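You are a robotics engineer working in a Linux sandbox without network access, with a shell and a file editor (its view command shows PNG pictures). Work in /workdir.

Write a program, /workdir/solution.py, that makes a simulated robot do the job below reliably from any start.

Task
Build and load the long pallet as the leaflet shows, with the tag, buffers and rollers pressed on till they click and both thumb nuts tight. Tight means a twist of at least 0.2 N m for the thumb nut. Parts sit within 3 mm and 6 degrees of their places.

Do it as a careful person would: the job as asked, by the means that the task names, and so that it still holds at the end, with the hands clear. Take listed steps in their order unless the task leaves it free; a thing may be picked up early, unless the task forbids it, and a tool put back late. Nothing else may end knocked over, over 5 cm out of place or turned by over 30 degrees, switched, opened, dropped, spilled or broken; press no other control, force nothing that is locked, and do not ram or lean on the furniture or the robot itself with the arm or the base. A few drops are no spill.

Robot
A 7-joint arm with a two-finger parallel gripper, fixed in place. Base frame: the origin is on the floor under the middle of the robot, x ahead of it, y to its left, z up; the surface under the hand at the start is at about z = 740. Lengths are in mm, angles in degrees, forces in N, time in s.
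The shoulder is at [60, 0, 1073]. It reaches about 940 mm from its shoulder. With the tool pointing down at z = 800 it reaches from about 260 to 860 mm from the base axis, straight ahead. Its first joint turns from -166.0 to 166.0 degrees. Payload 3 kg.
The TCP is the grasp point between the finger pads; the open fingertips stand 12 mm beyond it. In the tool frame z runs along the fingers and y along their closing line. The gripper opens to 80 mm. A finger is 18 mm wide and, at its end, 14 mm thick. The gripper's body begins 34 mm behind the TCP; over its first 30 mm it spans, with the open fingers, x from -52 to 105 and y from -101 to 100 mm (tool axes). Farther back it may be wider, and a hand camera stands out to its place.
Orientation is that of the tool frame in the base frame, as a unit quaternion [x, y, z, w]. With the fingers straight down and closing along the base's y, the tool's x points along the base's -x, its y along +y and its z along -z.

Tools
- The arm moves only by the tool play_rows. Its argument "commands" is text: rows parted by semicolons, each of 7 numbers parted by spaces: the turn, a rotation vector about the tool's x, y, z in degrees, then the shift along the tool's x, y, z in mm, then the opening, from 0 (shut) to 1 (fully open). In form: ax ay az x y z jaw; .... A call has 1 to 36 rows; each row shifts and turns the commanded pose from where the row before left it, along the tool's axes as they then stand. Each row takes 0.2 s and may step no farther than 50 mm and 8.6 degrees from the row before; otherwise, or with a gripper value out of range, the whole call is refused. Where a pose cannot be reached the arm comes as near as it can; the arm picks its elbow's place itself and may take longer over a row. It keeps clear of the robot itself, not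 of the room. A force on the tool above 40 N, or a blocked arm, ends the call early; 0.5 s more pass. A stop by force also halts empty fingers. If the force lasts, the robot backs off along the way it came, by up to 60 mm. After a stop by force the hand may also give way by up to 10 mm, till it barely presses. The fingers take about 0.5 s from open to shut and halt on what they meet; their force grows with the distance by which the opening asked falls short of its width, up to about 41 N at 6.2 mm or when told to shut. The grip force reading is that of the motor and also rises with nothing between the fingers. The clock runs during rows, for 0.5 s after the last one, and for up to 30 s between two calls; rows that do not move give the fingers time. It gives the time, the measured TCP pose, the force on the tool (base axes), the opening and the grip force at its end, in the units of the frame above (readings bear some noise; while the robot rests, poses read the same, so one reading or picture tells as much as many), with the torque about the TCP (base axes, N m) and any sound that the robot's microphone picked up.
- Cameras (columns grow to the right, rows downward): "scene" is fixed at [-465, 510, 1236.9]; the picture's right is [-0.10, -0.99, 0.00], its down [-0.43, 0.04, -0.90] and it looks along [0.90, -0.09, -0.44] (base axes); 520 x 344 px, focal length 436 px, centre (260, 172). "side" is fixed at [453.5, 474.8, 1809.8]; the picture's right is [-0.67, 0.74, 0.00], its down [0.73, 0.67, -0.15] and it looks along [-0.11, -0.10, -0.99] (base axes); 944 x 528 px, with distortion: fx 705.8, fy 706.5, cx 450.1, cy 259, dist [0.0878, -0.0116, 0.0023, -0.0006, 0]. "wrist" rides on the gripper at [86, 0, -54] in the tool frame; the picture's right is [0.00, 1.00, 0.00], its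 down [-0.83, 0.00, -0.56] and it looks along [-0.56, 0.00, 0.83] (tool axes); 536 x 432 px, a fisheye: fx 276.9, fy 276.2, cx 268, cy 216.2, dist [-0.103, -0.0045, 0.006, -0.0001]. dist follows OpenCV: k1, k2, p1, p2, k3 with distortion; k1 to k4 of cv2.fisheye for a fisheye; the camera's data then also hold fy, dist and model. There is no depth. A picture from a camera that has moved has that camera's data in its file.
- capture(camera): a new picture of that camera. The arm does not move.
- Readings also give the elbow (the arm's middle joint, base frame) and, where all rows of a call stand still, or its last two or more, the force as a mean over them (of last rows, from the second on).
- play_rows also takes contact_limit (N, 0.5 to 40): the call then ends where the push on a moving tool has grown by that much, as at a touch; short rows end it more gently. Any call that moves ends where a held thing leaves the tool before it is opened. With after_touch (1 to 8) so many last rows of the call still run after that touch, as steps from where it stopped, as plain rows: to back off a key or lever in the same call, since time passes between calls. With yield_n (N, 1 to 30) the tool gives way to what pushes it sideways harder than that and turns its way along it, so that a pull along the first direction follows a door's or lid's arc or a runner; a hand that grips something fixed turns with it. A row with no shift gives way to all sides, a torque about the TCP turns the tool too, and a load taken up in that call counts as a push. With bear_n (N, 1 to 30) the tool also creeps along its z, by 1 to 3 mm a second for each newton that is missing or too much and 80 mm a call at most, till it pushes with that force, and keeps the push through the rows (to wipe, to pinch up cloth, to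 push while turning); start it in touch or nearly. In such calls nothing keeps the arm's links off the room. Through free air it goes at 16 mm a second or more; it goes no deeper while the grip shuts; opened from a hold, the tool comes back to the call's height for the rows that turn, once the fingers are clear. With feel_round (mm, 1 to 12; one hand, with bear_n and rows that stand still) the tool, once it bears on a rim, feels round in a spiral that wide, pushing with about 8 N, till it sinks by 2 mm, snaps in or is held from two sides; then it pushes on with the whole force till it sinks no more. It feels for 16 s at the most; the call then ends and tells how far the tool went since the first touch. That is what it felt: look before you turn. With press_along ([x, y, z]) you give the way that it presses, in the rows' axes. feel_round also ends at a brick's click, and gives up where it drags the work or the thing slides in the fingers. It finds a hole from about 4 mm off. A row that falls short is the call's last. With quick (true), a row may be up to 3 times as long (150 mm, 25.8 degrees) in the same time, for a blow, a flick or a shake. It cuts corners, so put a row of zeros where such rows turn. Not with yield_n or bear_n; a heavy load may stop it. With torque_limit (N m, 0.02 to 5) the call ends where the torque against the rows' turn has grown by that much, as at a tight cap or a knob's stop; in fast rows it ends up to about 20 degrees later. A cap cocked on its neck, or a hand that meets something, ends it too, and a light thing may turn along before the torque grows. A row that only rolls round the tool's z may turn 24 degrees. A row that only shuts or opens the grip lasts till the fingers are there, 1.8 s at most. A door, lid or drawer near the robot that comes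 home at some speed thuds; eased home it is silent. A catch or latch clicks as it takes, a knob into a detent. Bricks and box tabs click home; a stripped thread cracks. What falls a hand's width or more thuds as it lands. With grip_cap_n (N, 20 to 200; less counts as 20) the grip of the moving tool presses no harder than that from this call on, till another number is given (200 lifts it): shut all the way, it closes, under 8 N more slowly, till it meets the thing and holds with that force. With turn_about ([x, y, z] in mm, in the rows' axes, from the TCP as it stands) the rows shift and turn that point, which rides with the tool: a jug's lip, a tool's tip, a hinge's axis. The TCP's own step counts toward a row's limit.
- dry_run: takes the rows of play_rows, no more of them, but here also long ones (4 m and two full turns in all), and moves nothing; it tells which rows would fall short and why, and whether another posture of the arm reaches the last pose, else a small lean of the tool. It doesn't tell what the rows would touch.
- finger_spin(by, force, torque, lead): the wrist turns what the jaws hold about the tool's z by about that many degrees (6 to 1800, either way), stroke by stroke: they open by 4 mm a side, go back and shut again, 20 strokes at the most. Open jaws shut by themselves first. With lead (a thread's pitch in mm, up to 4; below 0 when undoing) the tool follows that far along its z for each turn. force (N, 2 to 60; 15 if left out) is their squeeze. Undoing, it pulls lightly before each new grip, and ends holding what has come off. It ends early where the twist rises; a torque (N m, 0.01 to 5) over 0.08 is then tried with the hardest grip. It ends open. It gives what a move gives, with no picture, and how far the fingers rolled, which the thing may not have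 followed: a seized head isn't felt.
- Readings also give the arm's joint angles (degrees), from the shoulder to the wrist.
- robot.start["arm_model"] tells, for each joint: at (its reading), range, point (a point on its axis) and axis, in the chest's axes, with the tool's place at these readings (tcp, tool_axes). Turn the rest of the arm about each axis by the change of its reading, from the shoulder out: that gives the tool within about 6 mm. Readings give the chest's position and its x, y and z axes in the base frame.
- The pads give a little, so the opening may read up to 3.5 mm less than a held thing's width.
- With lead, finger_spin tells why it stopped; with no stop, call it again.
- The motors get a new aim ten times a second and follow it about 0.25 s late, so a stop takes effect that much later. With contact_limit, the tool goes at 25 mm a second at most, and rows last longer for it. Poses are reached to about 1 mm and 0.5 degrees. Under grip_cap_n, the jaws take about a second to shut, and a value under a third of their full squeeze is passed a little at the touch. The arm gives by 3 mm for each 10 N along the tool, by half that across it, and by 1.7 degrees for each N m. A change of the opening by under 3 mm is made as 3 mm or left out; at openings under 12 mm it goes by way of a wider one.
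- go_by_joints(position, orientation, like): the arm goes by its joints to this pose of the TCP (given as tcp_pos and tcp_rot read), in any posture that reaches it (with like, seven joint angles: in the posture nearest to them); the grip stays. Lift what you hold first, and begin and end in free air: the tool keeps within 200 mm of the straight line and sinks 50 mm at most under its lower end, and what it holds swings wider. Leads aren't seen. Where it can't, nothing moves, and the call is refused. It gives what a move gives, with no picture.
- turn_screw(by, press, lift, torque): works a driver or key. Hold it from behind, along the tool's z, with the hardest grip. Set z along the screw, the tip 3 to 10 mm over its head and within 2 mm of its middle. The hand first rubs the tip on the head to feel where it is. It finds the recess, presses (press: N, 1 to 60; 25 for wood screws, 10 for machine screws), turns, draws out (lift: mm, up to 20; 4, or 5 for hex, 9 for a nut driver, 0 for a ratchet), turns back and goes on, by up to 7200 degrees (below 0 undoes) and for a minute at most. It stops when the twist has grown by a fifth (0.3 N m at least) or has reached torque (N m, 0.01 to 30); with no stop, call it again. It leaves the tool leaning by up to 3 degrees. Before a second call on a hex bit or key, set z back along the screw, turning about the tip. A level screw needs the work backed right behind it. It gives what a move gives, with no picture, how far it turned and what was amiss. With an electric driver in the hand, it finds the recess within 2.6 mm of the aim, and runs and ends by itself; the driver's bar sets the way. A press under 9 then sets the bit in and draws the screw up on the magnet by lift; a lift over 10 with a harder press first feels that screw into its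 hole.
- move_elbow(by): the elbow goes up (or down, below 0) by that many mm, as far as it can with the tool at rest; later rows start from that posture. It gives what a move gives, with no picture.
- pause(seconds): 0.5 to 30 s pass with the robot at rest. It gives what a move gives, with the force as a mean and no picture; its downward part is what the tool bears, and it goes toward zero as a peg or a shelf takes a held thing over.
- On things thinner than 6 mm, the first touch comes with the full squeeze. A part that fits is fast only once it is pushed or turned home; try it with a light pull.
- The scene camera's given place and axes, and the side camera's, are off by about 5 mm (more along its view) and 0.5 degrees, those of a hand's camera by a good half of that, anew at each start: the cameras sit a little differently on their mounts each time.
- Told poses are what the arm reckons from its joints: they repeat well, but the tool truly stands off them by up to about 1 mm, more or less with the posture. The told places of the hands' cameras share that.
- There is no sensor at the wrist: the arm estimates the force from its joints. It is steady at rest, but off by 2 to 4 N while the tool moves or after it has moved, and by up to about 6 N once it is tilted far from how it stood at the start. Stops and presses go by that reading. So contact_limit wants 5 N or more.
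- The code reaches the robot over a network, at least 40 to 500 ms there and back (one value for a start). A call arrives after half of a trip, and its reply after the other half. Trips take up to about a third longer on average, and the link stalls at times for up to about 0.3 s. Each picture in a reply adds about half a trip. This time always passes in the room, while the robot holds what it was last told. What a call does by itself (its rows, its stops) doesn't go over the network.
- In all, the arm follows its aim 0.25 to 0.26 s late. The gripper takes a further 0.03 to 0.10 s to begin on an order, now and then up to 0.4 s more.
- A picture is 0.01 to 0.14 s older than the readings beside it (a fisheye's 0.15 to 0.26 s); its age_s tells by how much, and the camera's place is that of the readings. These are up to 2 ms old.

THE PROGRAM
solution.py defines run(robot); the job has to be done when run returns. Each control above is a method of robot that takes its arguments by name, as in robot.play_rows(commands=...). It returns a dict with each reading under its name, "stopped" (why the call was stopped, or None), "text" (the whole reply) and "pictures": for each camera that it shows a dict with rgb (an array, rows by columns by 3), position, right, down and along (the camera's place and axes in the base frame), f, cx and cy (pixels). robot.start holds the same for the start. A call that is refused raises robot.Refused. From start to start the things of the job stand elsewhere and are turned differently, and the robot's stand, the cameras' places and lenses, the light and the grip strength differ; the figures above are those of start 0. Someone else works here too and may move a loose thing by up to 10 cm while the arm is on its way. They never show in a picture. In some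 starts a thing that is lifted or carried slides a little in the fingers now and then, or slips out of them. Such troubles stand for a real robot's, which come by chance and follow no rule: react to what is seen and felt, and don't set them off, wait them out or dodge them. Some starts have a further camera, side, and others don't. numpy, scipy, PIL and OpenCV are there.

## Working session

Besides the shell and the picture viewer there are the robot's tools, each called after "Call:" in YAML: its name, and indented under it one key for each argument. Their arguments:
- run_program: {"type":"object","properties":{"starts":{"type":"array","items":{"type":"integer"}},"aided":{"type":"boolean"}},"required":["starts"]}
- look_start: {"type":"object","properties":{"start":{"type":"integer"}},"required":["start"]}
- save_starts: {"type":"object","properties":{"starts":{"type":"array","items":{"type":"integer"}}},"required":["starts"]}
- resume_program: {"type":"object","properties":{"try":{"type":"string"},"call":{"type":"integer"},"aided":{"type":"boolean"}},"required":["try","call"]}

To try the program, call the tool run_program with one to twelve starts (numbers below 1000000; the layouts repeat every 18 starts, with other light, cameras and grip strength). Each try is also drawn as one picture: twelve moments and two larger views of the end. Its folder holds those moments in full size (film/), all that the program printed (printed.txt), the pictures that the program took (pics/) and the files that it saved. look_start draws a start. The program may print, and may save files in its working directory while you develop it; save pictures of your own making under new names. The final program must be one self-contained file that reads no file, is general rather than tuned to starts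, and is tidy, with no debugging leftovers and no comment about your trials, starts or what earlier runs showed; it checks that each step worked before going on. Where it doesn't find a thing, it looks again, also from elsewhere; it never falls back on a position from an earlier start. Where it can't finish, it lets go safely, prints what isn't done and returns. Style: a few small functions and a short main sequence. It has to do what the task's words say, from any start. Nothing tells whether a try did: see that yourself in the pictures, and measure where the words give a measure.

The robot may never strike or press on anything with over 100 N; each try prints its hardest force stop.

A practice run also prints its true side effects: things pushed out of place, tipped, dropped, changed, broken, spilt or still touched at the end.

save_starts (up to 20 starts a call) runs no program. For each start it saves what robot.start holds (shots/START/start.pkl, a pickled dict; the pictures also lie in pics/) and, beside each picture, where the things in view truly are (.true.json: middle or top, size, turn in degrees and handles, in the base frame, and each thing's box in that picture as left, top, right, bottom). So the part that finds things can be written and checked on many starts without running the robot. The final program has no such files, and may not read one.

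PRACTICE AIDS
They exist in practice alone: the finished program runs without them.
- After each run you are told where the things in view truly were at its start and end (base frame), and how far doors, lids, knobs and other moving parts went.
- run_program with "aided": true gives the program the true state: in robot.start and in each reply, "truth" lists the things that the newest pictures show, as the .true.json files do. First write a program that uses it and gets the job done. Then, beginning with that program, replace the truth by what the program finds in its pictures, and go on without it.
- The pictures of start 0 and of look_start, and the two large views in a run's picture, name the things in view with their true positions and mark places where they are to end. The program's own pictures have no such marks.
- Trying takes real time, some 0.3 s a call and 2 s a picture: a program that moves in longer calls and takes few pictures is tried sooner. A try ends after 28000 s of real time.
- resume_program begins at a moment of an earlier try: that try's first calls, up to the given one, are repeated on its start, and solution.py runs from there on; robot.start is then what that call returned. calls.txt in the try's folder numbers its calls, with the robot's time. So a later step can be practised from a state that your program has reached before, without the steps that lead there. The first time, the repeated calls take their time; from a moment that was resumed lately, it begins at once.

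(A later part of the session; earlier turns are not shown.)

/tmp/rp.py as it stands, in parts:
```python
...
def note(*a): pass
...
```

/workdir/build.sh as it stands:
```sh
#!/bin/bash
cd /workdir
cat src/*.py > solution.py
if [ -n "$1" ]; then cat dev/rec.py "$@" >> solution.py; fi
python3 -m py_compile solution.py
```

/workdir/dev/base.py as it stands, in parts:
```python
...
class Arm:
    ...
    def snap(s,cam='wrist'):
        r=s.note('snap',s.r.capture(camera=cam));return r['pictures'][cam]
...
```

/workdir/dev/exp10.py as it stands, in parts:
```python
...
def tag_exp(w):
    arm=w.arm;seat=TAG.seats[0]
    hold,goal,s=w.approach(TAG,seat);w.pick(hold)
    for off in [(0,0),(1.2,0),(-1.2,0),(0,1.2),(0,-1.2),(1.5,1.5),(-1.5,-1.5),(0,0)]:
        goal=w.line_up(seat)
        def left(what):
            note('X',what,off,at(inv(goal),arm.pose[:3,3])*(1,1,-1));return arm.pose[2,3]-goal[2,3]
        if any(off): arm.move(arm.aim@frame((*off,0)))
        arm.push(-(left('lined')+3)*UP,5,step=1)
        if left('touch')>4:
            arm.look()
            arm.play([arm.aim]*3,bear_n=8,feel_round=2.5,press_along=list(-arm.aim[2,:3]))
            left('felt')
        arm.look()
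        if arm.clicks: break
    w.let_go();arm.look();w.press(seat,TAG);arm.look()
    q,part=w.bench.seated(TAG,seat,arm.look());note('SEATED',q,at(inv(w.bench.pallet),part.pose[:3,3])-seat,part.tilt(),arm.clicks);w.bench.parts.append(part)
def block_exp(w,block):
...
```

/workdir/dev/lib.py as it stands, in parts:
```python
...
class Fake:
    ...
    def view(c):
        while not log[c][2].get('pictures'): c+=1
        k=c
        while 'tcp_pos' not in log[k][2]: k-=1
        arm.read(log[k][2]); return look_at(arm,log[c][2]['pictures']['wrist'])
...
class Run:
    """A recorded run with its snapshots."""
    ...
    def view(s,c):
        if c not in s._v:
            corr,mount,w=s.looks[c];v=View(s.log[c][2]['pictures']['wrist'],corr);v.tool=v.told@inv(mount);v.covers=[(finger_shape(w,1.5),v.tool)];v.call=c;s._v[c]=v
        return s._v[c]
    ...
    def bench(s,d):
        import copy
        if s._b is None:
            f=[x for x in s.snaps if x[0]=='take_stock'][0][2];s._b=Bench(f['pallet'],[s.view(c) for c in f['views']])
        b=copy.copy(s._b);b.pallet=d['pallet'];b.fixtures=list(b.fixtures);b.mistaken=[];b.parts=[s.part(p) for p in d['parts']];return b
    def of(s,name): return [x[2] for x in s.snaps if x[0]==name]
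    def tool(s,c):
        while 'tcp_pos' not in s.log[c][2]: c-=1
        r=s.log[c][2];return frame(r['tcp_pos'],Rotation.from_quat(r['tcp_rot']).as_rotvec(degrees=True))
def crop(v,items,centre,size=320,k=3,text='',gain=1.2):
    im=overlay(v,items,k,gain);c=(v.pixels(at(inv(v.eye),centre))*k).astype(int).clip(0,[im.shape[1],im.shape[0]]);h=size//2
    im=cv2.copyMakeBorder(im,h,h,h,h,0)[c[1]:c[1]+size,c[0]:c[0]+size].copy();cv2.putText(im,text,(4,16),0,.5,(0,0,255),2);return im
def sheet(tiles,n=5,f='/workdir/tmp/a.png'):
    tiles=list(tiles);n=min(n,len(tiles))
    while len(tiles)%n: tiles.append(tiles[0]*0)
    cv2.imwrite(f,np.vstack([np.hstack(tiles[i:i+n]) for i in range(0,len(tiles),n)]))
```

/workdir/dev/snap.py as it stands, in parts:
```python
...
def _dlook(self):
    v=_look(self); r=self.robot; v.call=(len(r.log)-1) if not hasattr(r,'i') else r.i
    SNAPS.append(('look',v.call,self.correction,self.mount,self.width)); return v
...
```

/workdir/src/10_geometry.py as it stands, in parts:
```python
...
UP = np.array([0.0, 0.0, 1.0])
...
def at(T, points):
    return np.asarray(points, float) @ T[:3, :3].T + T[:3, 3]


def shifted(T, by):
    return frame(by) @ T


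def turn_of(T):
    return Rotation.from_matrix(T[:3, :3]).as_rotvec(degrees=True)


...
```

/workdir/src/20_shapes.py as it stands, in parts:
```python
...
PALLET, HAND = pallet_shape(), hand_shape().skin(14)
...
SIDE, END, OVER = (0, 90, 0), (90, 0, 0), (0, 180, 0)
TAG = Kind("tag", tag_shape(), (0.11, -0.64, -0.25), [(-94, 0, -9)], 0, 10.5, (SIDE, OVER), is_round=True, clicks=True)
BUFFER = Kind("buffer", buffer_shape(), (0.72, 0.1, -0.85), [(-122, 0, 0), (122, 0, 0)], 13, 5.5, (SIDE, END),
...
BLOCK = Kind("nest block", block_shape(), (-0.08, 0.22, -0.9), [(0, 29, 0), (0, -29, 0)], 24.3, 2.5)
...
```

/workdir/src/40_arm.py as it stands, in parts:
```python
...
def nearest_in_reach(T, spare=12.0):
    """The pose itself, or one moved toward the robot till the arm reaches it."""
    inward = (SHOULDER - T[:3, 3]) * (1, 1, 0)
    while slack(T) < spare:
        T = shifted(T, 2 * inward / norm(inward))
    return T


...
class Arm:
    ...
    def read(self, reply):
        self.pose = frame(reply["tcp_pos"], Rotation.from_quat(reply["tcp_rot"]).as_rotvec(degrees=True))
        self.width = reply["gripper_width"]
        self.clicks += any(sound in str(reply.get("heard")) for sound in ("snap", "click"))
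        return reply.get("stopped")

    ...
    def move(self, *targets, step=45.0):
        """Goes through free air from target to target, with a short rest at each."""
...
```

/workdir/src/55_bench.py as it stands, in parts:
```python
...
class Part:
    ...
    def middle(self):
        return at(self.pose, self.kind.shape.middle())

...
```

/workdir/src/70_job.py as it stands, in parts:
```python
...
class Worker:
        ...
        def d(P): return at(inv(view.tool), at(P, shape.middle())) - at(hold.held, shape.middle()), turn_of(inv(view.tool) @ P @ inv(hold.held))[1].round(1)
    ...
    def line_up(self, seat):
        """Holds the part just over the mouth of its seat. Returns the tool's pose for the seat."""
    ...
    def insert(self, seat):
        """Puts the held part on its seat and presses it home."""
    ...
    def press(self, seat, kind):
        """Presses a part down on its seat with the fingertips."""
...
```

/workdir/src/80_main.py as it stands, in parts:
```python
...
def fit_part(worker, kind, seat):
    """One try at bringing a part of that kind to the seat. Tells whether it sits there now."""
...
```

Call:
run_program:
  starts: [22,32,3,19,20]

```text
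start 22: the program crashed; ended at 74 s after 37 calls; force stops 0; side effects: none; picture: runs/013_start22/film.png
truly, at the start (base frame, mm): dowel pin middle [501.0, 437.0, 765.0], turned -45.0 degrees; nest block middle [279.0, 831.0, 756.0], turned -44.0 degrees; terminal strip middle [180.0, 732.0, 756.0], turned -48.0 degrees; dowel pin middle [540.0, 398.0, 765.0], turned -45.0 degrees; nest block middle [228.0, 780.0, 756.0], turned -47.0 degrees; terminal strip middle [181.0, 591.0, 755.0], turned 89.0 degrees; sensor flag middle [537.0, 304.0, 768.0], turned -45.0 degrees; corner roller middle [582.0, 500.0, 755.0], turned -43.0 degrees; corner roller middle [422.0, 400.0, 755.0], turned -112.0 degrees; corner roller middle [344.0, 468.0, 755.0], turned 123.0 degrees; corner roller middle [545.0, 453.0, 755.0], turned -102.0 degrees; end buffer middle [587.0, 564.0, 757.0], turned 41.0 degrees; thumb nut middle [694.0, 402.0, 756.0], turned -31.0 degrees; end buffer middle [470.0, 326.0, 757.0], turned 149.0 degrees; thumb nut middle [511.0, 248.0, 753.0], turned 137.0 degrees; data tag middle [585.0, 352.0, 758.0], turned -45.0 degrees
truly, at the end (base frame, mm): dowel pin middle [501.0, 437.0, 765.0], turned -45.0 degrees; nest block middle [279.0, 831.0, 756.0], turned -44.0 degrees; terminal strip middle [180.0, 732.0, 756.0], turned -48.0 degrees; dowel pin middle [540.0, 398.0, 765.0], turned -45.0 degrees; nest block middle [228.0, 780.0, 756.0], turned -47.0 degrees; terminal strip middle [181.0, 591.0, 755.0], turned 89.0 degrees; sensor flag middle [537.0, 304.0, 768.0], turned -45.0 degrees; corner roller middle [582.0, 500.0, 755.0], turned -43.0 degrees; corner roller middle [422.0, 400.0, 755.0], turned -112.0 degrees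; corner roller middle [344.0, 468.0, 755.0], turned 123.0 degrees; corner roller middle [545.0, 453.0, 755.0], turned -102.0 degrees; end buffer middle [587.0, 564.0, 757.0], turned 41.0 degrees; thumb nut middle [694.0, 402.0, 756.0], turned -31.0 degrees; end buffer middle [470.0, 326.0, 757.0], turned 149.0 degrees; thumb nut middle [511.0, 248.0, 753.0], turned 137.0 degrees; data tag middle [585.0, 352.0, 758.0], turned -45.0 degrees
Traceback (most recent call last):
  File "solution.py", line 1430, in run
    finally: pickle.dump(SNAPS,open('snaps.pkl','wb'))
             ~~~~~~~~~~~^^^^^^^^^^^^^^^^^^^^^^^^^^^^^^
AttributeError: Can't get local object 'Recorder.__getattr__.<locals>.call'

start 32: the program crashed; ended at 78 s after 39 calls; force stops 0; side effects: none; picture: runs/013_start32/film.png
truly, at the start (base frame, mm): dowel pin middle [571.0, 437.0, 765.0], turned -45.0 degrees; nest block middle [350.0, 831.0, 756.0], turned -44.0 degrees; terminal strip middle [136.0, 678.0, 748.0], turned -43.0 degrees; dowel pin middle [610.0, 398.0, 765.0], turned -45.0 degrees; nest block middle [299.0, 780.0, 756.0], turned -47.0 degrees; terminal strip middle [246.0, 624.0, 756.0], turned 180.0 degrees; sensor flag middle [608.0, 304.0, 768.0], turned -45.0 degrees; corner roller middle [496.0, 416.0, 755.0], turned 65.0 degrees; corner roller middle [663.0, 505.0, 755.0], turned -132.0 degrees; corner roller middle [409.0, 465.0, 755.0], turned 92.0 degrees; corner roller middle [541.0, 325.0, 755.0], turned 102.0 degrees; end buffer middle [696.0, 475.0, 757.0], turned -61.0 degrees; thumb nut middle [773.0, 456.0, 756.0], turned -29.0 degrees; end buffer middle [581.0, 375.0, 757.0], turned 73.0 degrees; thumb nut middle [714.0, 368.0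, 756.0], turned -42.0 degrees; data tag middle [656.0, 352.0, 758.0], turned -45.0 degrees
truly, at the end (base frame, mm): dowel pin middle [571.0, 437.0, 765.0], turned -45.0 degrees; nest block middle [350.0, 831.0, 756.0], turned -44.0 degrees; terminal strip middle [136.0, 678.0, 748.0], turned -43.0 degrees; dowel pin middle [610.0, 398.0, 765.0], turned -45.0 degrees; nest block middle [299.0, 780.0, 756.0], turned -47.0 degrees; terminal strip middle [246.0, 624.0, 756.0], turned 180.0 degrees; sensor flag middle [608.0, 304.0, 768.0], turned -45.0 degrees; corner roller middle [496.0, 416.0, 755.0], turned 65.0 degrees; corner roller middle [663.0, 505.0, 755.0], turned -132.0 degrees; corner roller middle [409.0, 465.0, 755.0], turned 92.0 degrees; corner roller middle [541.0, 325.0, 755.0], turned 102.0 degrees; end buffer middle [696.0, 475.0, 757.0], turned -61.0 degrees; thumb nut middle [773.0, 456.0, 756.0], turned -29.0 degrees; end buffer middle [581.0, 375.0, 757.0], turned 73.0 degrees; thumb nut middle [714.0, 368.0, 756.0], turned -42.0 degrees; data tag middle [656.0, 352.0, 758.0], turned -45.0 degrees
Traceback (most recent call last):
  File "solution.py", line 1454, in block_exp
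    cost,hold,goal=min(slides(b,block,arm.aim),key=first)
                   ~~~^^^^^^^^^^^^^^^^^^^^^^^^^^^^^^^^^^^
ValueError: min() iterable argument is empty

During handling of the above exception, another exception occurred:

Traceback (most recent call last):
  File "solution.py", line 1429, in run
    try: main(robot)
         ~~~~^^^^^^^
  File "solution.py", line 1404, in run
    try: main(rec)
         ~~~~^^^^^
  File "solution.py", line 1487, in run
    if hard: block_exp(w,max(hard,key=lambda p:at(inv(w.bench.pallet),p.middle())[1]))
             ~~~~~~~~~^^^^^^^^^^^^^^^^^^^^^^^^^^^^^^^^^^^^^^^^^^^^^^^^^^^^^^^^^^^^^^^^
  File "solution.py", line 1483, in block_exp
    note('X',mode,repr(e));arm.move(shifted(arm.pose,35*UP),step=12)
                           ~~~~~~~~^^^^^^^^^^^^^^^^^^^^^^^^^^^^^^^^^
  File "solution.py", line 491, in move
    raise Trouble(f"the arm did not get through ({stop or 'it fell short'})")
<run_path>.Trouble: the arm did not get through (it fell short)

During handling of the above exception, another exception occurred:

Traceback (most recent call last):
  File "solution.py", line 1430, in run
    finally: pickle.dump(SNAPS,open('snaps.pkl','wb'))
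             ~~~~~~~~~~~^^^^^^^^^^^^^^^^^^^^^^^^^^^^^^
AttributeError: Can't get local object 'Recorder.__getattr__.<locals>.call'

start 3: the program crashed; ended at 90 s after 53 calls; force stops 0; side effects: twin tag is still touched; picture: runs/013_start3/film.png
truly, at the start (base frame, mm): dowel pin middle [430.0, 366.0, 765.0], turned -45.0 degrees; nest block middle [209.0, 760.0, 756.0], turned -44.0 degrees; terminal strip middle [110.0, 661.0, 756.0], turned -48.0 degrees; dowel pin middle [469.0, 327.0, 765.0], turned -45.0 degrees; nest block middle [158.0, 709.0, 756.0], turned -47.0 degrees; terminal strip middle [-1.0, 641.0, 756.0], turned 122.0 degrees; sensor flag middle [467.0, 233.0, 768.0], turned -45.0 degrees; corner roller middle [434.0, 410.0, 755.0], turned 22.0 degrees; corner roller middle [572.0, 431.0, 755.0], turned 161.0 degrees; corner roller middle [353.0, 346.0, 755.0], turned -51.0 degrees; corner roller middle [521.0, 441.0, 755.0], turned -141.0 degrees; end buffer middle [532.0, 482.0, 757.0], turned -127.0 degrees; thumb nut middle [631.0, 365.0, 756.0], turned 141.0 degrees; end buffer middle [383.0, 310.0, 757.0], turned 10.0 degrees; thumb nut middle [537.0, 165.0, 748.0], turned -134.0 degrees; data tag middle [515.0, 281.0, 758.0], turned -45.0 degrees
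truly, at the end (base frame, mm): dowel pin middle [430.0, 366.0, 765.0], turned -45.0 degrees; nest block middle [209.0, 760.0, 756.0], turned -44.0 degrees; terminal strip middle [110.0, 661.0, 756.0], turned -48.0 degrees; dowel pin middle [469.0, 327.0, 765.0], turned -45.0 degrees; nest block middle [158.0, 709.0, 756.0], turned -47.0 degrees; terminal strip middle [-1.0, 641.0, 756.0], turned 122.0 degrees; sensor flag middle [467.0, 233.0, 768.0], turned -45.0 degrees; corner roller middle [434.0, 410.0, 755.0], turned 22.0 degrees; corner roller middle [572.0, 431.0, 755.0], turned 161.0 degrees; corner roller middle [353.0, 346.0, 755.0], turned -51.0 degrees; corner roller middle [521.0, 441.0, 755.0], turned -141.0 degrees; end buffer middle [532.0, 482.0, 757.0], turned -127.0 degrees; thumb nut middle [631.0, 365.0, 756.0], turned 141.0 degrees; end buffer middle [383.0, 310.0, 757.0], turned 10.0 degrees; thumb nut middle [537.0, 165.0, 748.0], turned -134.0 degrees; data tag middle [273.0, 605.0, 768.0], turned -1.0 degrees
Traceback (most recent call last):
  File "solution.py", line 1429, in run
    try: main(robot)
         ~~~~^^^^^^^
  File "solution.py", line 1404, in run
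    try: main(rec)
         ~~~~^^^^^
  File "solution.py", line 1488, in run
    else: tag_exp(w)
          ~~~~~~~^^^
  File "solution.py", line 1437, in tag_exp
    goal=w.line_up(seat)
  File "solution.py", line 1259, in line_up
    raise Trouble("it can't be fitted as it is held")
<run_path>.Trouble: it can't be fitted as it is held

During handling of the above exception, another exception occurred:

Traceback (most recent call last):
  File "solution.py", line 1430, in run
    finally: pickle.dump(SNAPS,open('snaps.pkl','wb'))
             ~~~~~~~~~~~^^^^^^^^^^^^^^^^^^^^^^^^^^^^^^
AttributeError: Can't get local object 'Recorder.__getattr__.<locals>.call'

start 19: the program crashed; ended at 139 s after 66 calls; force stops 0; side effects: twin tag is still touched; picture: runs/013_start19/film.png
truly, at the start (base frame, mm): dowel pin middle [536.0, 331.0, 765.0], turned -45.0 degrees; nest block middle [315.0, 725.0, 756.0], turned -44.0 degrees; terminal strip middle [97.0, 605.0, 756.0], turned 18.0 degrees; dowel pin middle [575.0, 292.0, 765.0], turned -45.0 degrees; nest block middle [264.0, 674.0, 756.0], turned -47.0 degrees; terminal strip middle [188.0, 487.0, 752.0], turned -26.0 degrees; sensor flag middle [573.0, 198.0, 768.0], turned -45.0 degrees; corner roller middle [587.0, 369.0, 755.0], turned -31.0 degrees; corner roller middle [667.0, 400.0, 755.0], turned -7.0 degrees; corner roller middle [353.0, 390.0, 755.0], turned 134.0 degrees; corner roller middle [619.0, 336.0, 755.0], turned -45.0 degrees; end buffer middle [530.0, 273.0, 757.0], turned 36.0 degrees; thumb nut middle [708.0, 361.0, 756.0], turned -87.0 degrees; end buffer middle [460.0, 318.0, 757.0], turned 141.0 degrees; thumb nut middle [678.0, 198.0, 748.0], turned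 118.0 degrees; data tag middle [621.0, 246.0, 758.0], turned -45.0 degrees
truly, at the end (base frame, mm): dowel pin middle [536.0, 331.0, 765.0], turned -45.0 degrees; nest block middle [315.0, 725.0, 756.0], turned -44.0 degrees; terminal strip middle [97.0, 605.0, 755.0], turned 18.0 degrees; dowel pin middle [575.0, 292.0, 765.0], turned -45.0 degrees; nest block middle [264.0, 674.0, 756.0], turned -47.0 degrees; terminal strip middle [188.0, 487.0, 752.0], turned -26.0 degrees; sensor flag middle [573.0, 198.0, 768.0], turned -45.0 degrees; corner roller middle [587.0, 369.0, 755.0], turned -31.0 degrees; corner roller middle [667.0, 400.0, 755.0], turned -7.0 degrees; corner roller middle [353.0, 390.0, 755.0], turned 134.0 degrees; corner roller middle [619.0, 336.0, 755.0], turned -45.0 degrees; end buffer middle [530.0, 273.0, 757.0], turned 36.0 degrees; thumb nut middle [708.0, 361.0, 756.0], turned -87.0 degrees; end buffer middle [460.0, 318.0, 757.0], turned 141.0 degrees; thumb nut middle [678.0, 198.0, 748.0], turned 118.0 degrees; data tag middle [381.0, 565.0, 776.0], turned 3.0 degrees
Traceback (most recent call last):
  File "solution.py", line 1429, in run
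    try: main(robot)
         ~~~~^^^^^^^
  File "solution.py", line 1404, in run
    try: main(rec)
         ~~~~^^^^^
  File "solution.py", line 1488, in run
    else: tag_exp(w)
          ~~~~~~~^^^
  File "solution.py", line 1437, in tag_exp
    goal=w.line_up(seat)
  File "solution.py", line 1259, in line_up
    raise Trouble("it can't be fitted as it is held")
<run_path>.Trouble: it can't be fitted as it is held

During handling of the above exception, another exception occurred:

Traceback (most recent call last):
  File "solution.py", line 1430, in run
    finally: pickle.dump(SNAPS,open('snaps.pkl','wb'))
             ~~~~~~~~~~~^^^^^^^^^^^^^^^^^^^^^^^^^^^^^^
AttributeError: Can't get local object 'Recorder.__getattr__.<locals>.call'

start 20: the program crashed; ended at 141 s after 76 calls; force stops 0; side effects: twin tag is still touched; picture: runs/013_start20/film.png
truly, at the start (base frame, mm): dowel pin middle [465.0, 402.0, 765.0], turned -45.0 degrees; nest block middle [244.0, 795.0, 756.0], turned -44.0 degrees; terminal strip middle [179.0, 661.0, 756.0], turned -31.0 degrees; dowel pin middle [504.0, 363.0, 765.0], turned -45.0 degrees; nest block middle [193.0, 745.0, 756.0], turned -47.0 degrees; terminal strip middle [53.0, 634.0, 754.0], turned 32.0 degrees; sensor flag middle [502.0, 269.0, 768.0], turned -45.0 degrees; corner roller middle [448.0, 367.0, 755.0], turned -117.0 degrees; corner roller middle [590.0, 449.0, 755.0], turned -45.0 degrees; corner roller middle [446.0, 634.0, 755.0], turned -40.0 degrees; corner roller middle [554.0, 431.0, 755.0], turned -25.0 degrees; end buffer middle [499.0, 452.0, 757.0], turned -165.0 degrees; thumb nut middle [651.0, 432.0, 756.0], turned 122.0 degrees; end buffer middle [414.0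, 322.0, 757.0], turned 76.0 degrees; thumb nut middle [638.0, 295.0, 748.0], turned 53.0 degrees; data tag middle [550.0, 317.0, 758.0], turned -45.0 degrees
truly, at the end (base frame, mm): dowel pin middle [465.0, 402.0, 765.0], turned -45.0 degrees; nest block middle [244.0, 796.0, 756.0], turned -44.0 degrees; terminal strip middle [179.0, 661.0, 756.0], turned -31.0 degrees; dowel pin middle [504.0, 363.0, 765.0], turned -45.0 degrees; nest block middle [193.0, 745.0, 756.0], turned -47.0 degrees; terminal strip middle [53.0, 634.0, 754.0], turned 32.0 degrees; sensor flag middle [502.0, 269.0, 768.0], turned -45.0 degrees; corner roller middle [448.0, 367.0, 755.0], turned -117.0 degrees; corner roller middle [590.0, 449.0, 755.0], turned -45.0 degrees; corner roller middle [446.0, 634.0, 755.0], turned -40.0 degrees; corner roller middle [554.0, 431.0, 755.0], turned -25.0 degrees; end buffer middle [499.0, 452.0, 757.0], turned -165.0 degrees; thumb nut middle [651.0, 432.0, 756.0], turned 122.0 degrees; end buffer middle [414.0, 322.0, 757.0], turned 76.0 degrees; thumb nut middle [638.0, 295.0, 748.0], turned 53.0 degrees; data tag middle [309.0, 640.0, 768.0], turned 5.0 degrees
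Traceback (most recent call last):
  File "solution.py", line 1429, in run
    try: main(robot)
         ~~~~^^^^^^^
  File "solution.py", line 1404, in run
    try: main(rec)
         ~~~~^^^^^
  File "solution.py", line 1488, in run
    else: tag_exp(w)
          ~~~~~~~^^^
  File "solution.py", line 1437, in tag_exp
    goal=w.line_up(seat)
  File "solution.py", line 1259, in line_up
    raise Trouble("it can't be fitted as it is held")
<run_path>.Trouble: it can't be fitted as it is held

During handling of the above exception, another exception occurred:

Traceback (most recent call last):
  File "solution.py", line 1430, in run
    finally: pickle.dump(SNAPS,open('snaps.pkl','wb'))
             ~~~~~~~~~~~^^^^^^^^^^^^^^^^^^^^^^^^^^^^^^
AttributeError: Can't get local object 'Recorder.__getattr__.<locals>.call'
```

```bash
cd /workdir && for s in 3 19 20; do echo == $s; sed -n '/^plan tag/,$p' runs/013_start$s/notes.txt | grep -E "^X|^sight|feel|^pallet" | cut -c1-210; done
```

```text
== 3
sight [-0.85  0.11 -1.09] -1.1 q 0.48 free [-0.76 -0.   -1.68] -0.6 q 0.58
pallet [ 0.39  0.09 -0.06] q 0.62
sight [-0.02  0.02 -0.03] 0.7 q 0.56 free [ 0.04 -0.06 -0.12] 2.5 q 0.55
pallet [0.01 0.13 0.31] q 0.65
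X lined (0, 0) [ 0.17  0.37 12.2 ]
X touch (0, 0) [-0.45 -0.07  7.91]
 #52 play 3 bear_n=8 feel_round=2.5 press_along=[-0.01  0.    1.  ] t 90.0 [272.8, 604.5, 778.4] F [-0.3, -0.1, 1.0] w 18.6 row 3: it sank and bears again, or is held from two sides {'went': [-0.3, 1.0, 0.0]}
X felt (0, 0) [-1.72 -0.21  0.32]
== 19
sight [-0.43  0.21 -0.55] 0.1 q 0.56 free [ 0.59  0.18 -1.51] -0.7 q 0.62
pallet [ 0.06  0.15 -0.18] q 0.69
sight [-0.08  0.05 -0.1 ] -0.3 q 0.58 free [ 1.02  0.04 -0.89] -0.2 q 0.63
pallet [0.02 0.35 0.03] q 0.69
X lined (0, 0) [ 0.37  0.8  10.82]
X touch (0, 0) [0.36 0.8  8.82]
 #52 play 3 bear_n=8 feel_round=2.5 press_along=[-0. -0.  1.] t 107.8 [378.3, 570.6, 780.1] F [0.8, 0.6, 1.6] w 18.5 row 3: it sank and bears again, or is held from two sides {'went': [-0.5, 3.3, -7.8]}
X felt (0, 0) [-3.04  0.17  1.14]
sight [ 0.05 -0.13  0.07] 5.3 q 0.47 free [ 1.41 -0.14 -0.74] 7.4 q 0.56
pallet [-0.04  0.19  0.08] q 0.68
sight [ 0.02 -0.07  0.03] 1.6 q 0.52 free [ 1.96  0.16 -1.04] 8.4 q 0.57
pallet [0.   0.22 0.32] q 0.67
X lined (1.2, 0) [-0.45 -0.24 10.61]
X touch (1.2, 0) [-0.19  0.08  8.43]
 #65 play 3 bear_n=8 feel_round=2.5 press_along=[0.11 0.   0.99] t 138.8 [380.0, 566.2, 786.0] F [0.8, 0.7, 8.9] w 18.5  {'went': [0.4, 0.7, -1.8]}
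X felt (1.2, 0) [-0.46 -0.48  6.79]
== 20
sight [-0.17  0.01 -0.22] 0.3 q 0.54 free [ 0.7 -0.  -1.3] -1.2 q 0.57
pallet [0.13 0.25 0.05] q 0.66
sight [-0.03  0.01 -0.03] -0.1 q 0.53 free [ 0.9   0.01 -0.91] -0.9 q 0.58
pallet [ 0.1   0.3  -0.06] q 0.66
X lined (0, 0) [-0.06 -0.5  12.62]
X touch (0, 0) [ 0.14 -0.12  8.62]
 #49 play 3 bear_n=8 feel_round=2.5 press_along=[ 0. -0.  1.] t 101.5 [308.5, 640.8, 779.2] F [0.1, 0.1, 1.6] w 18.4 row 3: it sank and bears again, or is held from two sides {'went': [-1.4, 2.5, -8.2]}
X felt (0, 0) [-2.72  0.29  0.11]
sight [ 0.07 -0.06  0.09] 3.1 q 0.52 free [ 1.42 -0.08 -1.39] 1.9 q 0.58
pallet [ 0.11  0.17 -0.37] q 0.64
sight [ 0.13 -0.    0.16] 1.2 q 0.55 free [ 0.82 -0.02 -0.52] 0.5 q 0.54
pallet [ 0.14 -0.08 -0.02] q 0.69
X lined (1.2, 0) [ 0.18  0.86 11.83]
X touch (1.2, 0) [0.53 0.89 8.55]
 #62 play 3 bear_n=8 feel_round=2.5 press_along=[ 0.08 -0.    1.  ] t 120.8 [309.1, 639.8, 779.1] F [1.3, 0.1, 2.8] w 18.4 row 3: it sank and bears again, or is held from two sides {'went': [-0.1, 3.9, -8.5]}
X felt (1.2, 0) [-2.48 -0.35 -0.41]
sight [-0.12  0.1  -0.15] 1.0 q 0.53 free [ 1.06  0.03 -1.69] -0.9 q 0.59
pallet [ 0.04  0.31 -0.08] q 0.67
sight [ 0.17 -0.02  0.22] 1.4 q 0.57 free [ 2.02 -0.05 -1.8 ] -1.1 q 0.56
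pallet [-0.13  0.03 -0.09] q 0.66
X lined (-1.2, 0) [-2.19  0.74 11.45]
X touch (-1.2, 0) [-2.06  0.4   6.93]
 #75 play 3 bear_n=8 feel_round=2.5 press_along=[ 0.12 -0.    0.99] t 140.2 [309.3, 639.9, 779.5] F [0.1, -0.6, -0.7] w 18.4 row 3: it sank and bears again, or is held from two sides {'went': [0.2, 1.0, 0.4]}
X felt (-1.2, 0) [-2.71 -0.52 -0.1 ]
```

```bash
cd /workdir && python3 - <<'E'
p='dev/snap.py';s=open(p).read()
s=s.replace("if not hasattr(r,'i') else r.i","if 'i' not in vars(r) else r.i");open(p,'w').write(s)
p='src/20_shapes.py';s=open(p).read()
s=s.replace('[(-94, 0, -9)], 0, 10.5,','[(-94, 0, -7)], 0, 9.5,');open(p,'w').write(s)
p='dev/exp10.py';s=open(p).read()
s=s.replace("[(0,0),(1.2,0),(-1.2,0),(0,1.2),(0,-1.2),(1.5,1.5),(-1.5,-1.5),(0,0)]","[(-1.2,0),(-2,0),(-1.2,0),(-1.2,1),(-2.8,0),(-1.2,0)]")
s=s.replace("        goal=w.line_up(seat)\n","        try: goal=w.line_up(seat)\n        except Trouble as e: note('X',e);return\n")
s=s.replace("if left('touch')>4:","if left('touch')>2.5:")
s=s.replace("    if hard: block_exp(w,max(hard,key=lambda p:at(inv(w.bench.pallet),p.middle())[1]))","    if hard:\n        fit_part(w,BLOCK,BLOCK.seats[0]);block_exp(w,[p for p in w.bench.parts if p.kind is BLOCK and not p.seat][0])")
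s=s.replace("note('X',mode,repr(e));arm.move(shifted(arm.pose,35*UP),step=12)","note('X',mode,repr(e));arm.move(nearest_in_reach(shifted(arm.pose,35*UP)),step=12)")
open(p,'w').write(s)
E
./build.sh dev/snap.py dev/exp10.py && echo ok
```

```text
ok
```

Call:
run_program:
  starts: [22,32,3,19]

```text
start 22: the program ran to its end; ended at 194 s after 134 calls; force stops 0; side effects: none; picture: runs/014_start22/film.png
truly, at the start (base frame, mm): dowel pin middle [501.0, 437.0, 765.0], turned -45.0 degrees; nest block middle [279.0, 831.0, 756.0], turned -44.0 degrees; terminal strip middle [180.0, 732.0, 756.0], turned -48.0 degrees; dowel pin middle [540.0, 398.0, 765.0], turned -45.0 degrees; nest block middle [228.0, 780.0, 756.0], turned -47.0 degrees; terminal strip middle [181.0, 591.0, 755.0], turned 89.0 degrees; sensor flag middle [537.0, 304.0, 768.0], turned -45.0 degrees; corner roller middle [582.0, 500.0, 755.0], turned -43.0 degrees; corner roller middle [422.0, 400.0, 755.0], turned -112.0 degrees; corner roller middle [344.0, 468.0, 755.0], turned 123.0 degrees; corner roller middle [545.0, 453.0, 755.0], turned -102.0 degrees; end buffer middle [587.0, 564.0, 757.0], turned 41.0 degrees; thumb nut middle [694.0, 402.0, 756.0], turned -31.0 degrees; end buffer middle [470.0, 326.0, 757.0], turned 149.0 degrees; thumb nut middle [511.0, 248.0, 753.0], turned 137.0 degrees; data tag middle [585.0, 352.0, 758.0], turned -45.0 degrees
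truly, at the end (base frame, mm): dowel pin middle [501.0, 437.0, 765.0], turned -45.0 degrees; nest block middle [253.0, 799.0, 756.0], turned -38.0 degrees; terminal strip middle [180.0, 732.0, 756.0], turned -48.0 degrees; dowel pin middle [539.0, 398.0, 765.0], turned -45.0 degrees; nest block middle [430.0, 628.0, 774.0], turned -45.0 degrees; terminal strip middle [181.0, 591.0, 755.0], turned 89.0 degrees; sensor flag middle [537.0, 304.0, 768.0], turned -45.0 degrees; corner roller middle [582.0, 500.0, 755.0], turned -43.0 degrees; corner roller middle [422.0, 399.0, 755.0], turned -112.0 degrees; corner roller middle [344.0, 468.0, 755.0], turned 123.0 degrees; corner roller middle [545.0, 453.0, 755.0], turned -102.0 degrees; end buffer middle [587.0, 564.0, 757.0], turned 42.0 degrees; thumb nut middle [694.0, 402.0, 756.0], turned -31.0 degrees; end buffer middle [470.0, 326.0, 757.0], turned 149.0 degrees; thumb nut middle [511.0, 248.0, 753.0], turned 137.0 degrees; data tag middle [585.0, 352.0, 758.0], turned -45.0 degrees

start 32: the program ran to its end; ended at 174 s after 130 calls; force stops 0; side effects: none; picture: runs/014_start32/film.png
truly, at the start (base frame, mm): dowel pin middle [571.0, 437.0, 765.0], turned -45.0 degrees; nest block middle [350.0, 831.0, 756.0], turned -44.0 degrees; terminal strip middle [136.0, 678.0, 748.0], turned -43.0 degrees; dowel pin middle [610.0, 398.0, 765.0], turned -45.0 degrees; nest block middle [299.0, 780.0, 756.0], turned -47.0 degrees; terminal strip middle [246.0, 624.0, 756.0], turned 180.0 degrees; sensor flag middle [608.0, 304.0, 768.0], turned -45.0 degrees; corner roller middle [496.0, 416.0, 755.0], turned 65.0 degrees; corner roller middle [663.0, 505.0, 755.0], turned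 -132.0 degrees; corner roller middle [409.0, 465.0, 755.0], turned 92.0 degrees; corner roller middle [541.0, 325.0, 755.0], turned 102.0 degrees; end buffer middle [696.0, 475.0, 757.0], turned -61.0 degrees; thumb nut middle [773.0, 456.0, 756.0], turned -29.0 degrees; end buffer middle [581.0, 375.0, 757.0], turned 73.0 degrees; thumb nut middle [714.0, 368.0, 756.0], turned -42.0 degrees; data tag middle [656.0, 352.0, 758.0], turned -45.0 degrees
truly, at the end (base frame, mm): dowel pin middle [571.0, 437.0, 765.0], turned -45.0 degrees; nest block middle [327.0, 808.0, 756.0], turned -44.0 degrees; terminal strip middle [136.0, 678.0, 748.0], turned -43.0 degrees; dowel pin middle [610.0, 398.0, 765.0], turned -45.0 degrees; nest block middle [500.0, 629.0, 774.0], turned -45.0 degrees; terminal strip middle [246.0, 624.0, 756.0], turned -180.0 degrees; sensor flag middle [608.0, 304.0, 768.0], turned -45.0 degrees; corner roller middle [496.0, 416.0, 755.0], turned 65.0 degrees; corner roller middle [663.0, 505.0, 755.0], turned -132.0 degrees; corner roller middle [409.0, 465.0, 755.0], turned 92.0 degrees; corner roller middle [541.0, 325.0, 755.0], turned 102.0 degrees; end buffer middle [696.0, 475.0, 757.0], turned -61.0 degrees; thumb nut middle [773.0, 456.0, 756.0], turned -29.0 degrees; end buffer middle [581.0, 375.0, 757.0], turned 73.0 degrees; thumb nut middle [714.0, 368.0, 756.0], turned -42.0 degrees; data tag middle [656.0, 352.0, 758.0], turned -45.0 degrees

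start 3: the program ran to its end; ended at 147 s after 112 calls; force stops 0; side effects: none; picture: runs/014_start3/film.png
truly, at the start (base frame, mm): dowel pin middle [430.0, 366.0, 765.0], turned -45.0 degrees; nest block middle [209.0, 760.0, 756.0], turned -44.0 degrees; terminal strip middle [110.0, 661.0, 756.0], turned -48.0 degrees; dowel pin middle [469.0, 327.0, 765.0], turned -45.0 degrees; nest block middle [158.0, 709.0, 756.0], turned -47.0 degrees; terminal strip middle [-1.0, 641.0, 756.0], turned 122.0 degrees; sensor flag middle [467.0, 233.0, 768.0], turned -45.0 degrees; corner roller middle [434.0, 410.0, 755.0], turned 22.0 degrees; corner roller middle [572.0, 431.0, 755.0], turned 161.0 degrees; corner roller middle [353.0, 346.0, 755.0], turned -51.0 degrees; corner roller middle [521.0, 441.0, 755.0], turned -141.0 degrees; end buffer middle [532.0, 482.0, 757.0], turned -127.0 degrees; thumb nut middle [631.0, 365.0, 756.0], turned 141.0 degrees; end buffer middle [383.0, 310.0, 757.0], turned 10.0 degrees; thumb nut middle [537.0, 165.0, 748.0], turned -134.0 degrees; data tag middle [515.0, 281.0, 758.0], turned -45.0 degrees
truly, at the end (base frame, mm): dowel pin middle [430.0, 366.0, 765.0], turned -45.0 degrees; nest block middle [209.0, 760.0, 756.0], turned -44.0 degrees; terminal strip middle [110.0, 661.0, 756.0], turned -48.0 degrees; dowel pin middle [469.0, 327.0, 765.0], turned -45.0 degrees; nest block middle [158.0, 709.0, 756.0], turned -47.0 degrees; terminal strip middle [-1.0, 641.0, 756.0], turned 122.0 degrees; sensor flag middle [467.0, 233.0, 768.0], turned -45.0 degrees; corner roller middle [434.0, 410.0, 755.0], turned 22.0 degrees; corner roller middle [572.0, 431.0, 755.0], turned 161.0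 degrees; corner roller middle [353.0, 346.0, 755.0], turned -51.0 degrees; corner roller middle [521.0, 441.0, 755.0], turned -141.0 degrees; end buffer middle [532.0, 482.0, 757.0], turned -127.0 degrees; thumb nut middle [631.0, 365.0, 756.0], turned 141.0 degrees; end buffer middle [383.0, 310.0, 757.0], turned 10.0 degrees; thumb nut middle [537.0, 165.0, 748.0], turned -134.0 degrees; data tag middle [273.0, 604.0, 767.0], turned 2.0 degrees

start 19: the program ran to its end; ended at 203 s after 116 calls; force stops 0; side effects: none; picture: runs/014_start19/film.png
truly, at the start (base frame, mm): dowel pin middle [536.0, 331.0, 765.0], turned -45.0 degrees; nest block middle [315.0, 725.0, 756.0], turned -44.0 degrees; terminal strip middle [97.0, 605.0, 756.0], turned 18.0 degrees; dowel pin middle [575.0, 292.0, 765.0], turned -45.0 degrees; nest block middle [264.0, 674.0, 756.0], turned -47.0 degrees; terminal strip middle [188.0, 487.0, 752.0], turned -26.0 degrees; sensor flag middle [573.0, 198.0, 768.0], turned -45.0 degrees; corner roller middle [587.0, 369.0, 755.0], turned -31.0 degrees; corner roller middle [667.0, 400.0, 755.0], turned -7.0 degrees; corner roller middle [353.0, 390.0, 755.0], turned 134.0 degrees; corner roller middle [619.0, 336.0, 755.0], turned -45.0 degrees; end buffer middle [530.0, 273.0, 757.0], turned 36.0 degrees; thumb nut middle [708.0, 361.0, 756.0], turned -87.0 degrees; end buffer middle [460.0, 318.0, 757.0], turned 141.0 degrees; thumb nut middle [678.0, 198.0, 748.0], turned 118.0 degrees; data tag middle [621.0, 246.0, 758.0], turned -45.0 degrees
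truly, at the end (base frame, mm): dowel pin middle [536.0, 331.0, 765.0], turned -45.0 degrees; nest block middle [315.0, 725.0, 756.0], turned -43.0 degrees; terminal strip middle [97.0, 605.0, 755.0], turned 18.0 degrees; dowel pin middle [575.0, 292.0, 765.0], turned -45.0 degrees; nest block middle [264.0, 674.0, 756.0], turned -47.0 degrees; terminal strip middle [188.0, 487.0, 752.0], turned -26.0 degrees; sensor flag middle [573.0, 198.0, 768.0], turned -45.0 degrees; corner roller middle [587.0, 369.0, 755.0], turned -31.0 degrees; corner roller middle [667.0, 400.0, 755.0], turned -7.0 degrees; corner roller middle [353.0, 390.0, 755.0], turned 134.0 degrees; corner roller middle [619.0, 336.0, 755.0], turned -45.0 degrees; end buffer middle [530.0, 273.0, 757.0], turned 36.0 degrees; thumb nut middle [708.0, 361.0, 756.0], turned -87.0 degrees; end buffer middle [460.0, 318.0, 757.0], turned 141.0 degrees; thumb nut middle [678.0, 198.0, 748.0], turned 118.0 degrees; data tag middle [378.0, 568.0, 767.0], turned 3.0 degrees
```

```bash
cd /workdir; for s in 3 19; do echo == $s; sed -n '/^plan tag/,$p' runs/014_start$s/notes.txt | grep -E "^X [tf]|SEATED|^pressed|heard" | cut -c1-110; done; for s in 22 32; do echo == $s; sed -n '/^X hook/,$p' runs/014_start$s/notes.txt | grep -v capture | grep -E "^X|limit=(15|6)|bear|w (6|7|[0-9]\.)" | sed 's/contact_limit/cl/; s/changed by as much as was asked//; s/press_along=\[[^]]*\]//' | cut -c1-130; done
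```

```text
== 3
X touch (-1.2, 0) [-1.53 -0.23 -2.14]
X touch (-2, 0) [-2.31 -0.33  0.18]
X touch (-1.2, 0) [-1.91 -0.24 -2.01]
X touch (-1.2, 1) [-1.24  1.38  6.34]
X felt (-1.2, 1) [-2.65  0.21 -2.09]
X touch (-2.8, 0) [-2.31  0.03 -2.05]
X touch (-1.2, 0) [-1.3   0.1  -2.06]
 #109 play 17 contact_limit=28 t 145.3 [272.9, 604.3, 789.1] F [-1.9, -5.9, 25.4] w 9.9  {'heard': 'snap'}
pressed [-0.12  0.66 -1.23]
SEATED 0.5775059054588716 [ 0.23 -0.2  -1.04] 1.8354120019522397 1
== 19
X touch (-1.2, 0) [-1.21  0.27 -1.46]
X touch (-2, 0) [-2.55 -0.38  5.24]
X felt (-2, 0) [-1.96  0.9  -1.06]
X touch (-1.2, 0) [-2.29  0.27 -1.38]
X touch (-1.2, 1) [-1.59  0.43 -1.22]
X touch (-2.8, 0) [-2.04  0.69 -0.9 ]
X touch (-1.2, 0) [-1.57  0.2  -1.  ]
 #113 play 17 contact_limit=28 t 199.7 [378.4, 569.3, 789.3] F [-4.1, -8.5, 24.3] w 9.6  {'heard': 'snap'}
pressed [-0.98  0.74 -1.55]
SEATED 0.5856161744828577 [ 0.21  0.38 -1.36] 2.679713339427913 1
== 22
X hook block at [-250.12   66.41   -9.99] 1.389834555780142 lean 35.007720817463536 way [-0.68 -0.73  0.  ]
 #65 play 9 cl=6 t 121.2 [281.3, 831.7, 775.8] F [3.4, -0.5, 1.8] w 53.7 row 7:  
X floor [0.6  0.2  0.45]
 #67 play 4 cl=15 t 122.8 [277.0, 827.2, 775.9] F [3.5, -0.9, 0.9] w 53.7  
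 #69 play 4 cl=15 t 124.4 [273.4, 822.5, 775.9] F [3.8, 0.4, 1.3] w 53.7  
 #71 play 4 cl=15 t 126.0 [269.4, 818.7, 777.3] F [4.2, 1.1, 3.2] w 53.7  
 #73 play 4 cl=15 t 127.6 [264.5, 814.0, 776.9] F [4.2, 0.1, 2.7] w 53.7  
 #75 play 4 cl=15 t 129.2 [260.7, 809.9, 777.3] F [2.2, -1.0, 3.4] w 53.7  
X after 0.40958038942479463 [-248.82   61.23   -9.99] 1.9047659172159093
X bear block at [-249.64   61.48   -8.14] 1.8621066345459074 lean 35.00326498582666 way [-0.68 -0.73  0.  ]
 #84 play 9 cl=6 t 138.3 [277.1, 827.7, 776.0] F [0.2, -1.8, 3.4] w 53.7 row 9:  
X floor [-0.13  0.01 -1.2 ]
 #86 play 8 bear_n=6  t 140.8 [268.6, 818.5, 776.3] F [3.5, 1.8, 4.9] w 53.7  
 #88 play 8 bear_n=6  t 143.2 [259.3, 808.0, 776.2] F [4.1, 3.1, 5.8] w 53.7  
X after 0.40278054702918537 [-248.31   44.61   -9.89] 6.299306669811884
X inside block at [-248.85   44.86   -7.98] 6.377891780037938 lean 25.07067900602153 way [-0.62 -0.78  0.  ]
 #100 play 9 cl=6 t 155.2 [268.1, 818.0, 775.8] F [2.1, -2.3, 3.4] w 53.6 row 9:  
X floor [ 0.02  0.21 -1.15]
 #103 play 2  t 162.2 [268.0, 817.9, 776.9] F [1.1, -1.5, 1.3] w 63.6  
 #105 play 6 cl=15 t 164.2 [262.2, 810.0, 776.7] F [0.5, 0.2, 2.4] w 63.6  
 #107 play 5 cl=15 t 166.0 [261.7, 810.5, 786.0] F [2.1, -0.2, -0.2] w 63.6  
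 #109 play 6 cl=6 t 168.4 [261.8, 810.7, 776.6] F [0.8, -1.1, 3.4] w 63.6 row 6:  
X after 0.4765942277784753 [-247.11   34.85   -9.92] 6.276892589271207
X pinch block at [-248.06   35.64   -7.93] 6.547656144285743 lean 25.035779858964162 way [-0.62 -0.78  0.  ]
 #121 play 9 cl=6 t 181.5 [298.7, 781.9, 775.4] F [1.6, -1.8, 3.5] w 12.0 row 9:  
X floor [ 0.58  0.05 -2.18]
 #124 play 2  t 183.9 [298.2, 781.8, 776.4] F [1.2, -0.6, 2.0] w 2.3  
 #126 play 6 cl=15 t 185.9 [292.3, 774.1, 776.5] F [5.0, 1.1, 1.5] w 2.3  
 #128 play 5 cl=15 t 187.7 [292.3, 774.1, 786.5] F [3.6, -1.5, -0.2] w 2.3  
 #130 play 6 cl=6 t 189.7 [292.8, 774.4, 776.8] F [1.8, -2.8, 4.6] w 2.3  
X after 0.5413014950971492 [-246.35   24.97   -9.97] 6.8681926705885745
== 32
X hook block at [-251.2    64.15   -9.99] 1.5560516712127297 lean 45.00644293434442 way [-0.69 -0.72  0.  ]
 #61 play 9 cl=6 t 103.9 [348.2, 830.2, 774.2] F [1.5, -1.4, 1.2] w 53.6 row 8:  
X floor [-0.33  0.22 -0.36]
 #63 play 3 cl=15 t 105.3 [344.5, 825.4, 774.7] F [0.8, 1.6, 0.2] w 53.6  
 #65 play 3 cl=15 t 106.7 [340.5, 821.7, 774.5] F [2.2, 1.7, -0.7] w 53.6  
 #67 play 3 cl=15 t 108.1 [337.0, 817.9, 776.0] F [3.1, 4.2, 2.3] w 53.6  
 #69 play 3 cl=15 t 109.5 [332.2, 813.2, 775.4] F [3.1, 2.3, 2.4] w 53.6  
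 #71 play 3 cl=15 t 110.9 [327.9, 808.9, 774.3] F [1.2, 1.7, 0.4] w 53.6  
X after 0.38963739606834563 [-250.03   59.96   -9.99] 1.3960648628023882
X bear block at [-250.2    59.69   -8.74] 1.4342626739130793 lean 40.00501248283506 way [-0.69 -0.72  0.  ]
 #80 play 9 cl=6 t 119.8 [347.5, 828.5, 774.5] F [0.6, -0.5, 1.0] w 53.6 row 9:  
X floor [-0.11  0.87 -1.43]
 #82 play 8 bear_n=6  t 122.2 [339.2, 819.0, 774.4] F [4.0, 3.9, 6.3] w 53.6  
 #84 play 8 bear_n=6  t 124.6 [328.0, 807.8, 774.1] F [1.4, 1.0, 5.3] w 53.6  
X after 0.4069888411201961 [-249.64   51.44   -9.94] 1.5352750861566524
X inside block at [-249.98   51.3    -8.58] 1.6007502310261021 lean 34.91437046323509 way [-0.69 -0.72  0.  ]
 #96 play 9 cl=6 t 136.3 [341.9, 822.7, 774.8] F [0.1, -0.1, 0.5] w 53.6 row 9:  
X floor [-0.37  0.57 -1.27]
 #99 play 2  t 143.3 [342.1, 822.4, 775.7] F [0.3, -0.2, -1.0] w 64.1  
 #101 play 5 cl=15 t 145.1 [335.5, 814.5, 775.9] F [0.7, -0.2, 0.4] w 64.1  
 #103 play 5 cl=15 t 146.9 [334.8, 814.9, 784.8] F [0.9, -0.2, -3.5] w 64.1  
 #105 play 6 cl=6 t 148.9 [335.0, 815.7, 775.7] F [0.1, 0.2, 3.4] w 64.1  
X after 0.4579863029723937 [-250.37   40.82   -9.91] 1.555806704407852
X pinch block at [-250.6    41.07   -8.77] 1.572990223252661 lean 34.92557128257161 way [-0.69 -0.72  0.  ]
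 #117 play 9 cl=6 t 162.9 [368.4, 783.1, 774.5] F [0.2, -0.7, 0.3] w 11.9 row 9:  
X floor [ 0.64 -0.4  -1.51]
 #120 play 2  t 165.3 [368.0, 783.3, 775.6] F [0.5, -1.2, -1.0] w 2.3  
 #122 play 6 cl=15 t 167.3 [361.5, 776.3, 775.5] F [4.8, 2.3, 2.7] w 2.3  
 #124 play 5 cl=15 t 169.1 [361.0, 775.7, 786.3] F [0.4, -0.5, -2.5] w 2.3  
 #126 play 6 cl=6 t 171.4 [361.2, 776.4, 775.8] F [-1.1, 0.9, 0.0] w 2.3 row 6:  
X after 0.4480806174649923 [-250.37   30.98   -9.94] 1.3920509243941153
```

```bash
cd /workdir
python3 - <<'E'
import sys; sys.path.insert(0,'dev')
from lib import *
T=[]
for name in ('014_start3','014_start19'):
    R=Run(name);S=R.of('sight');d=S[1];b=R.bench(d)
    c=d['after']+1
    while R.log[c][0]!='capture': c+=1
    v=R.view(c);held=S[0]['held']
    T.append(crop(v,[(TAG.shape,v.tool@held),(PALLET,b.pallet)],at(v.tool@held,(0,0,8)),520,6,'%s %d'%(name,c),1.4))
    c+=1
    while R.log[c][0]!='capture': c+=1
    v=R.view(c)
    T.append(crop(v,[(TAG.shape,v.tool@held),(PALLET,b.pallet)],at(v.tool@held,(0,0,8)),520,6,'%s %d'%(name,c),1.4))
    print(name,held[:3,3],R.looks[c][0][:3,3],turn_of(R.looks[c][0]),b.pallet[:3,3])
sheet(T,2)
E
```

```text
014_start3 [ 0.26  0.   21.46] [1.69 1.79 2.81] [ 0.13 -0.02 -0.06] [339.01 537.3  765.63]
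014_start19 [ 0.24  0.   20.65] [-0.64  1.77 -1.02] [-0.27  0.22  0.09] [445.15 501.73 766.15]
```

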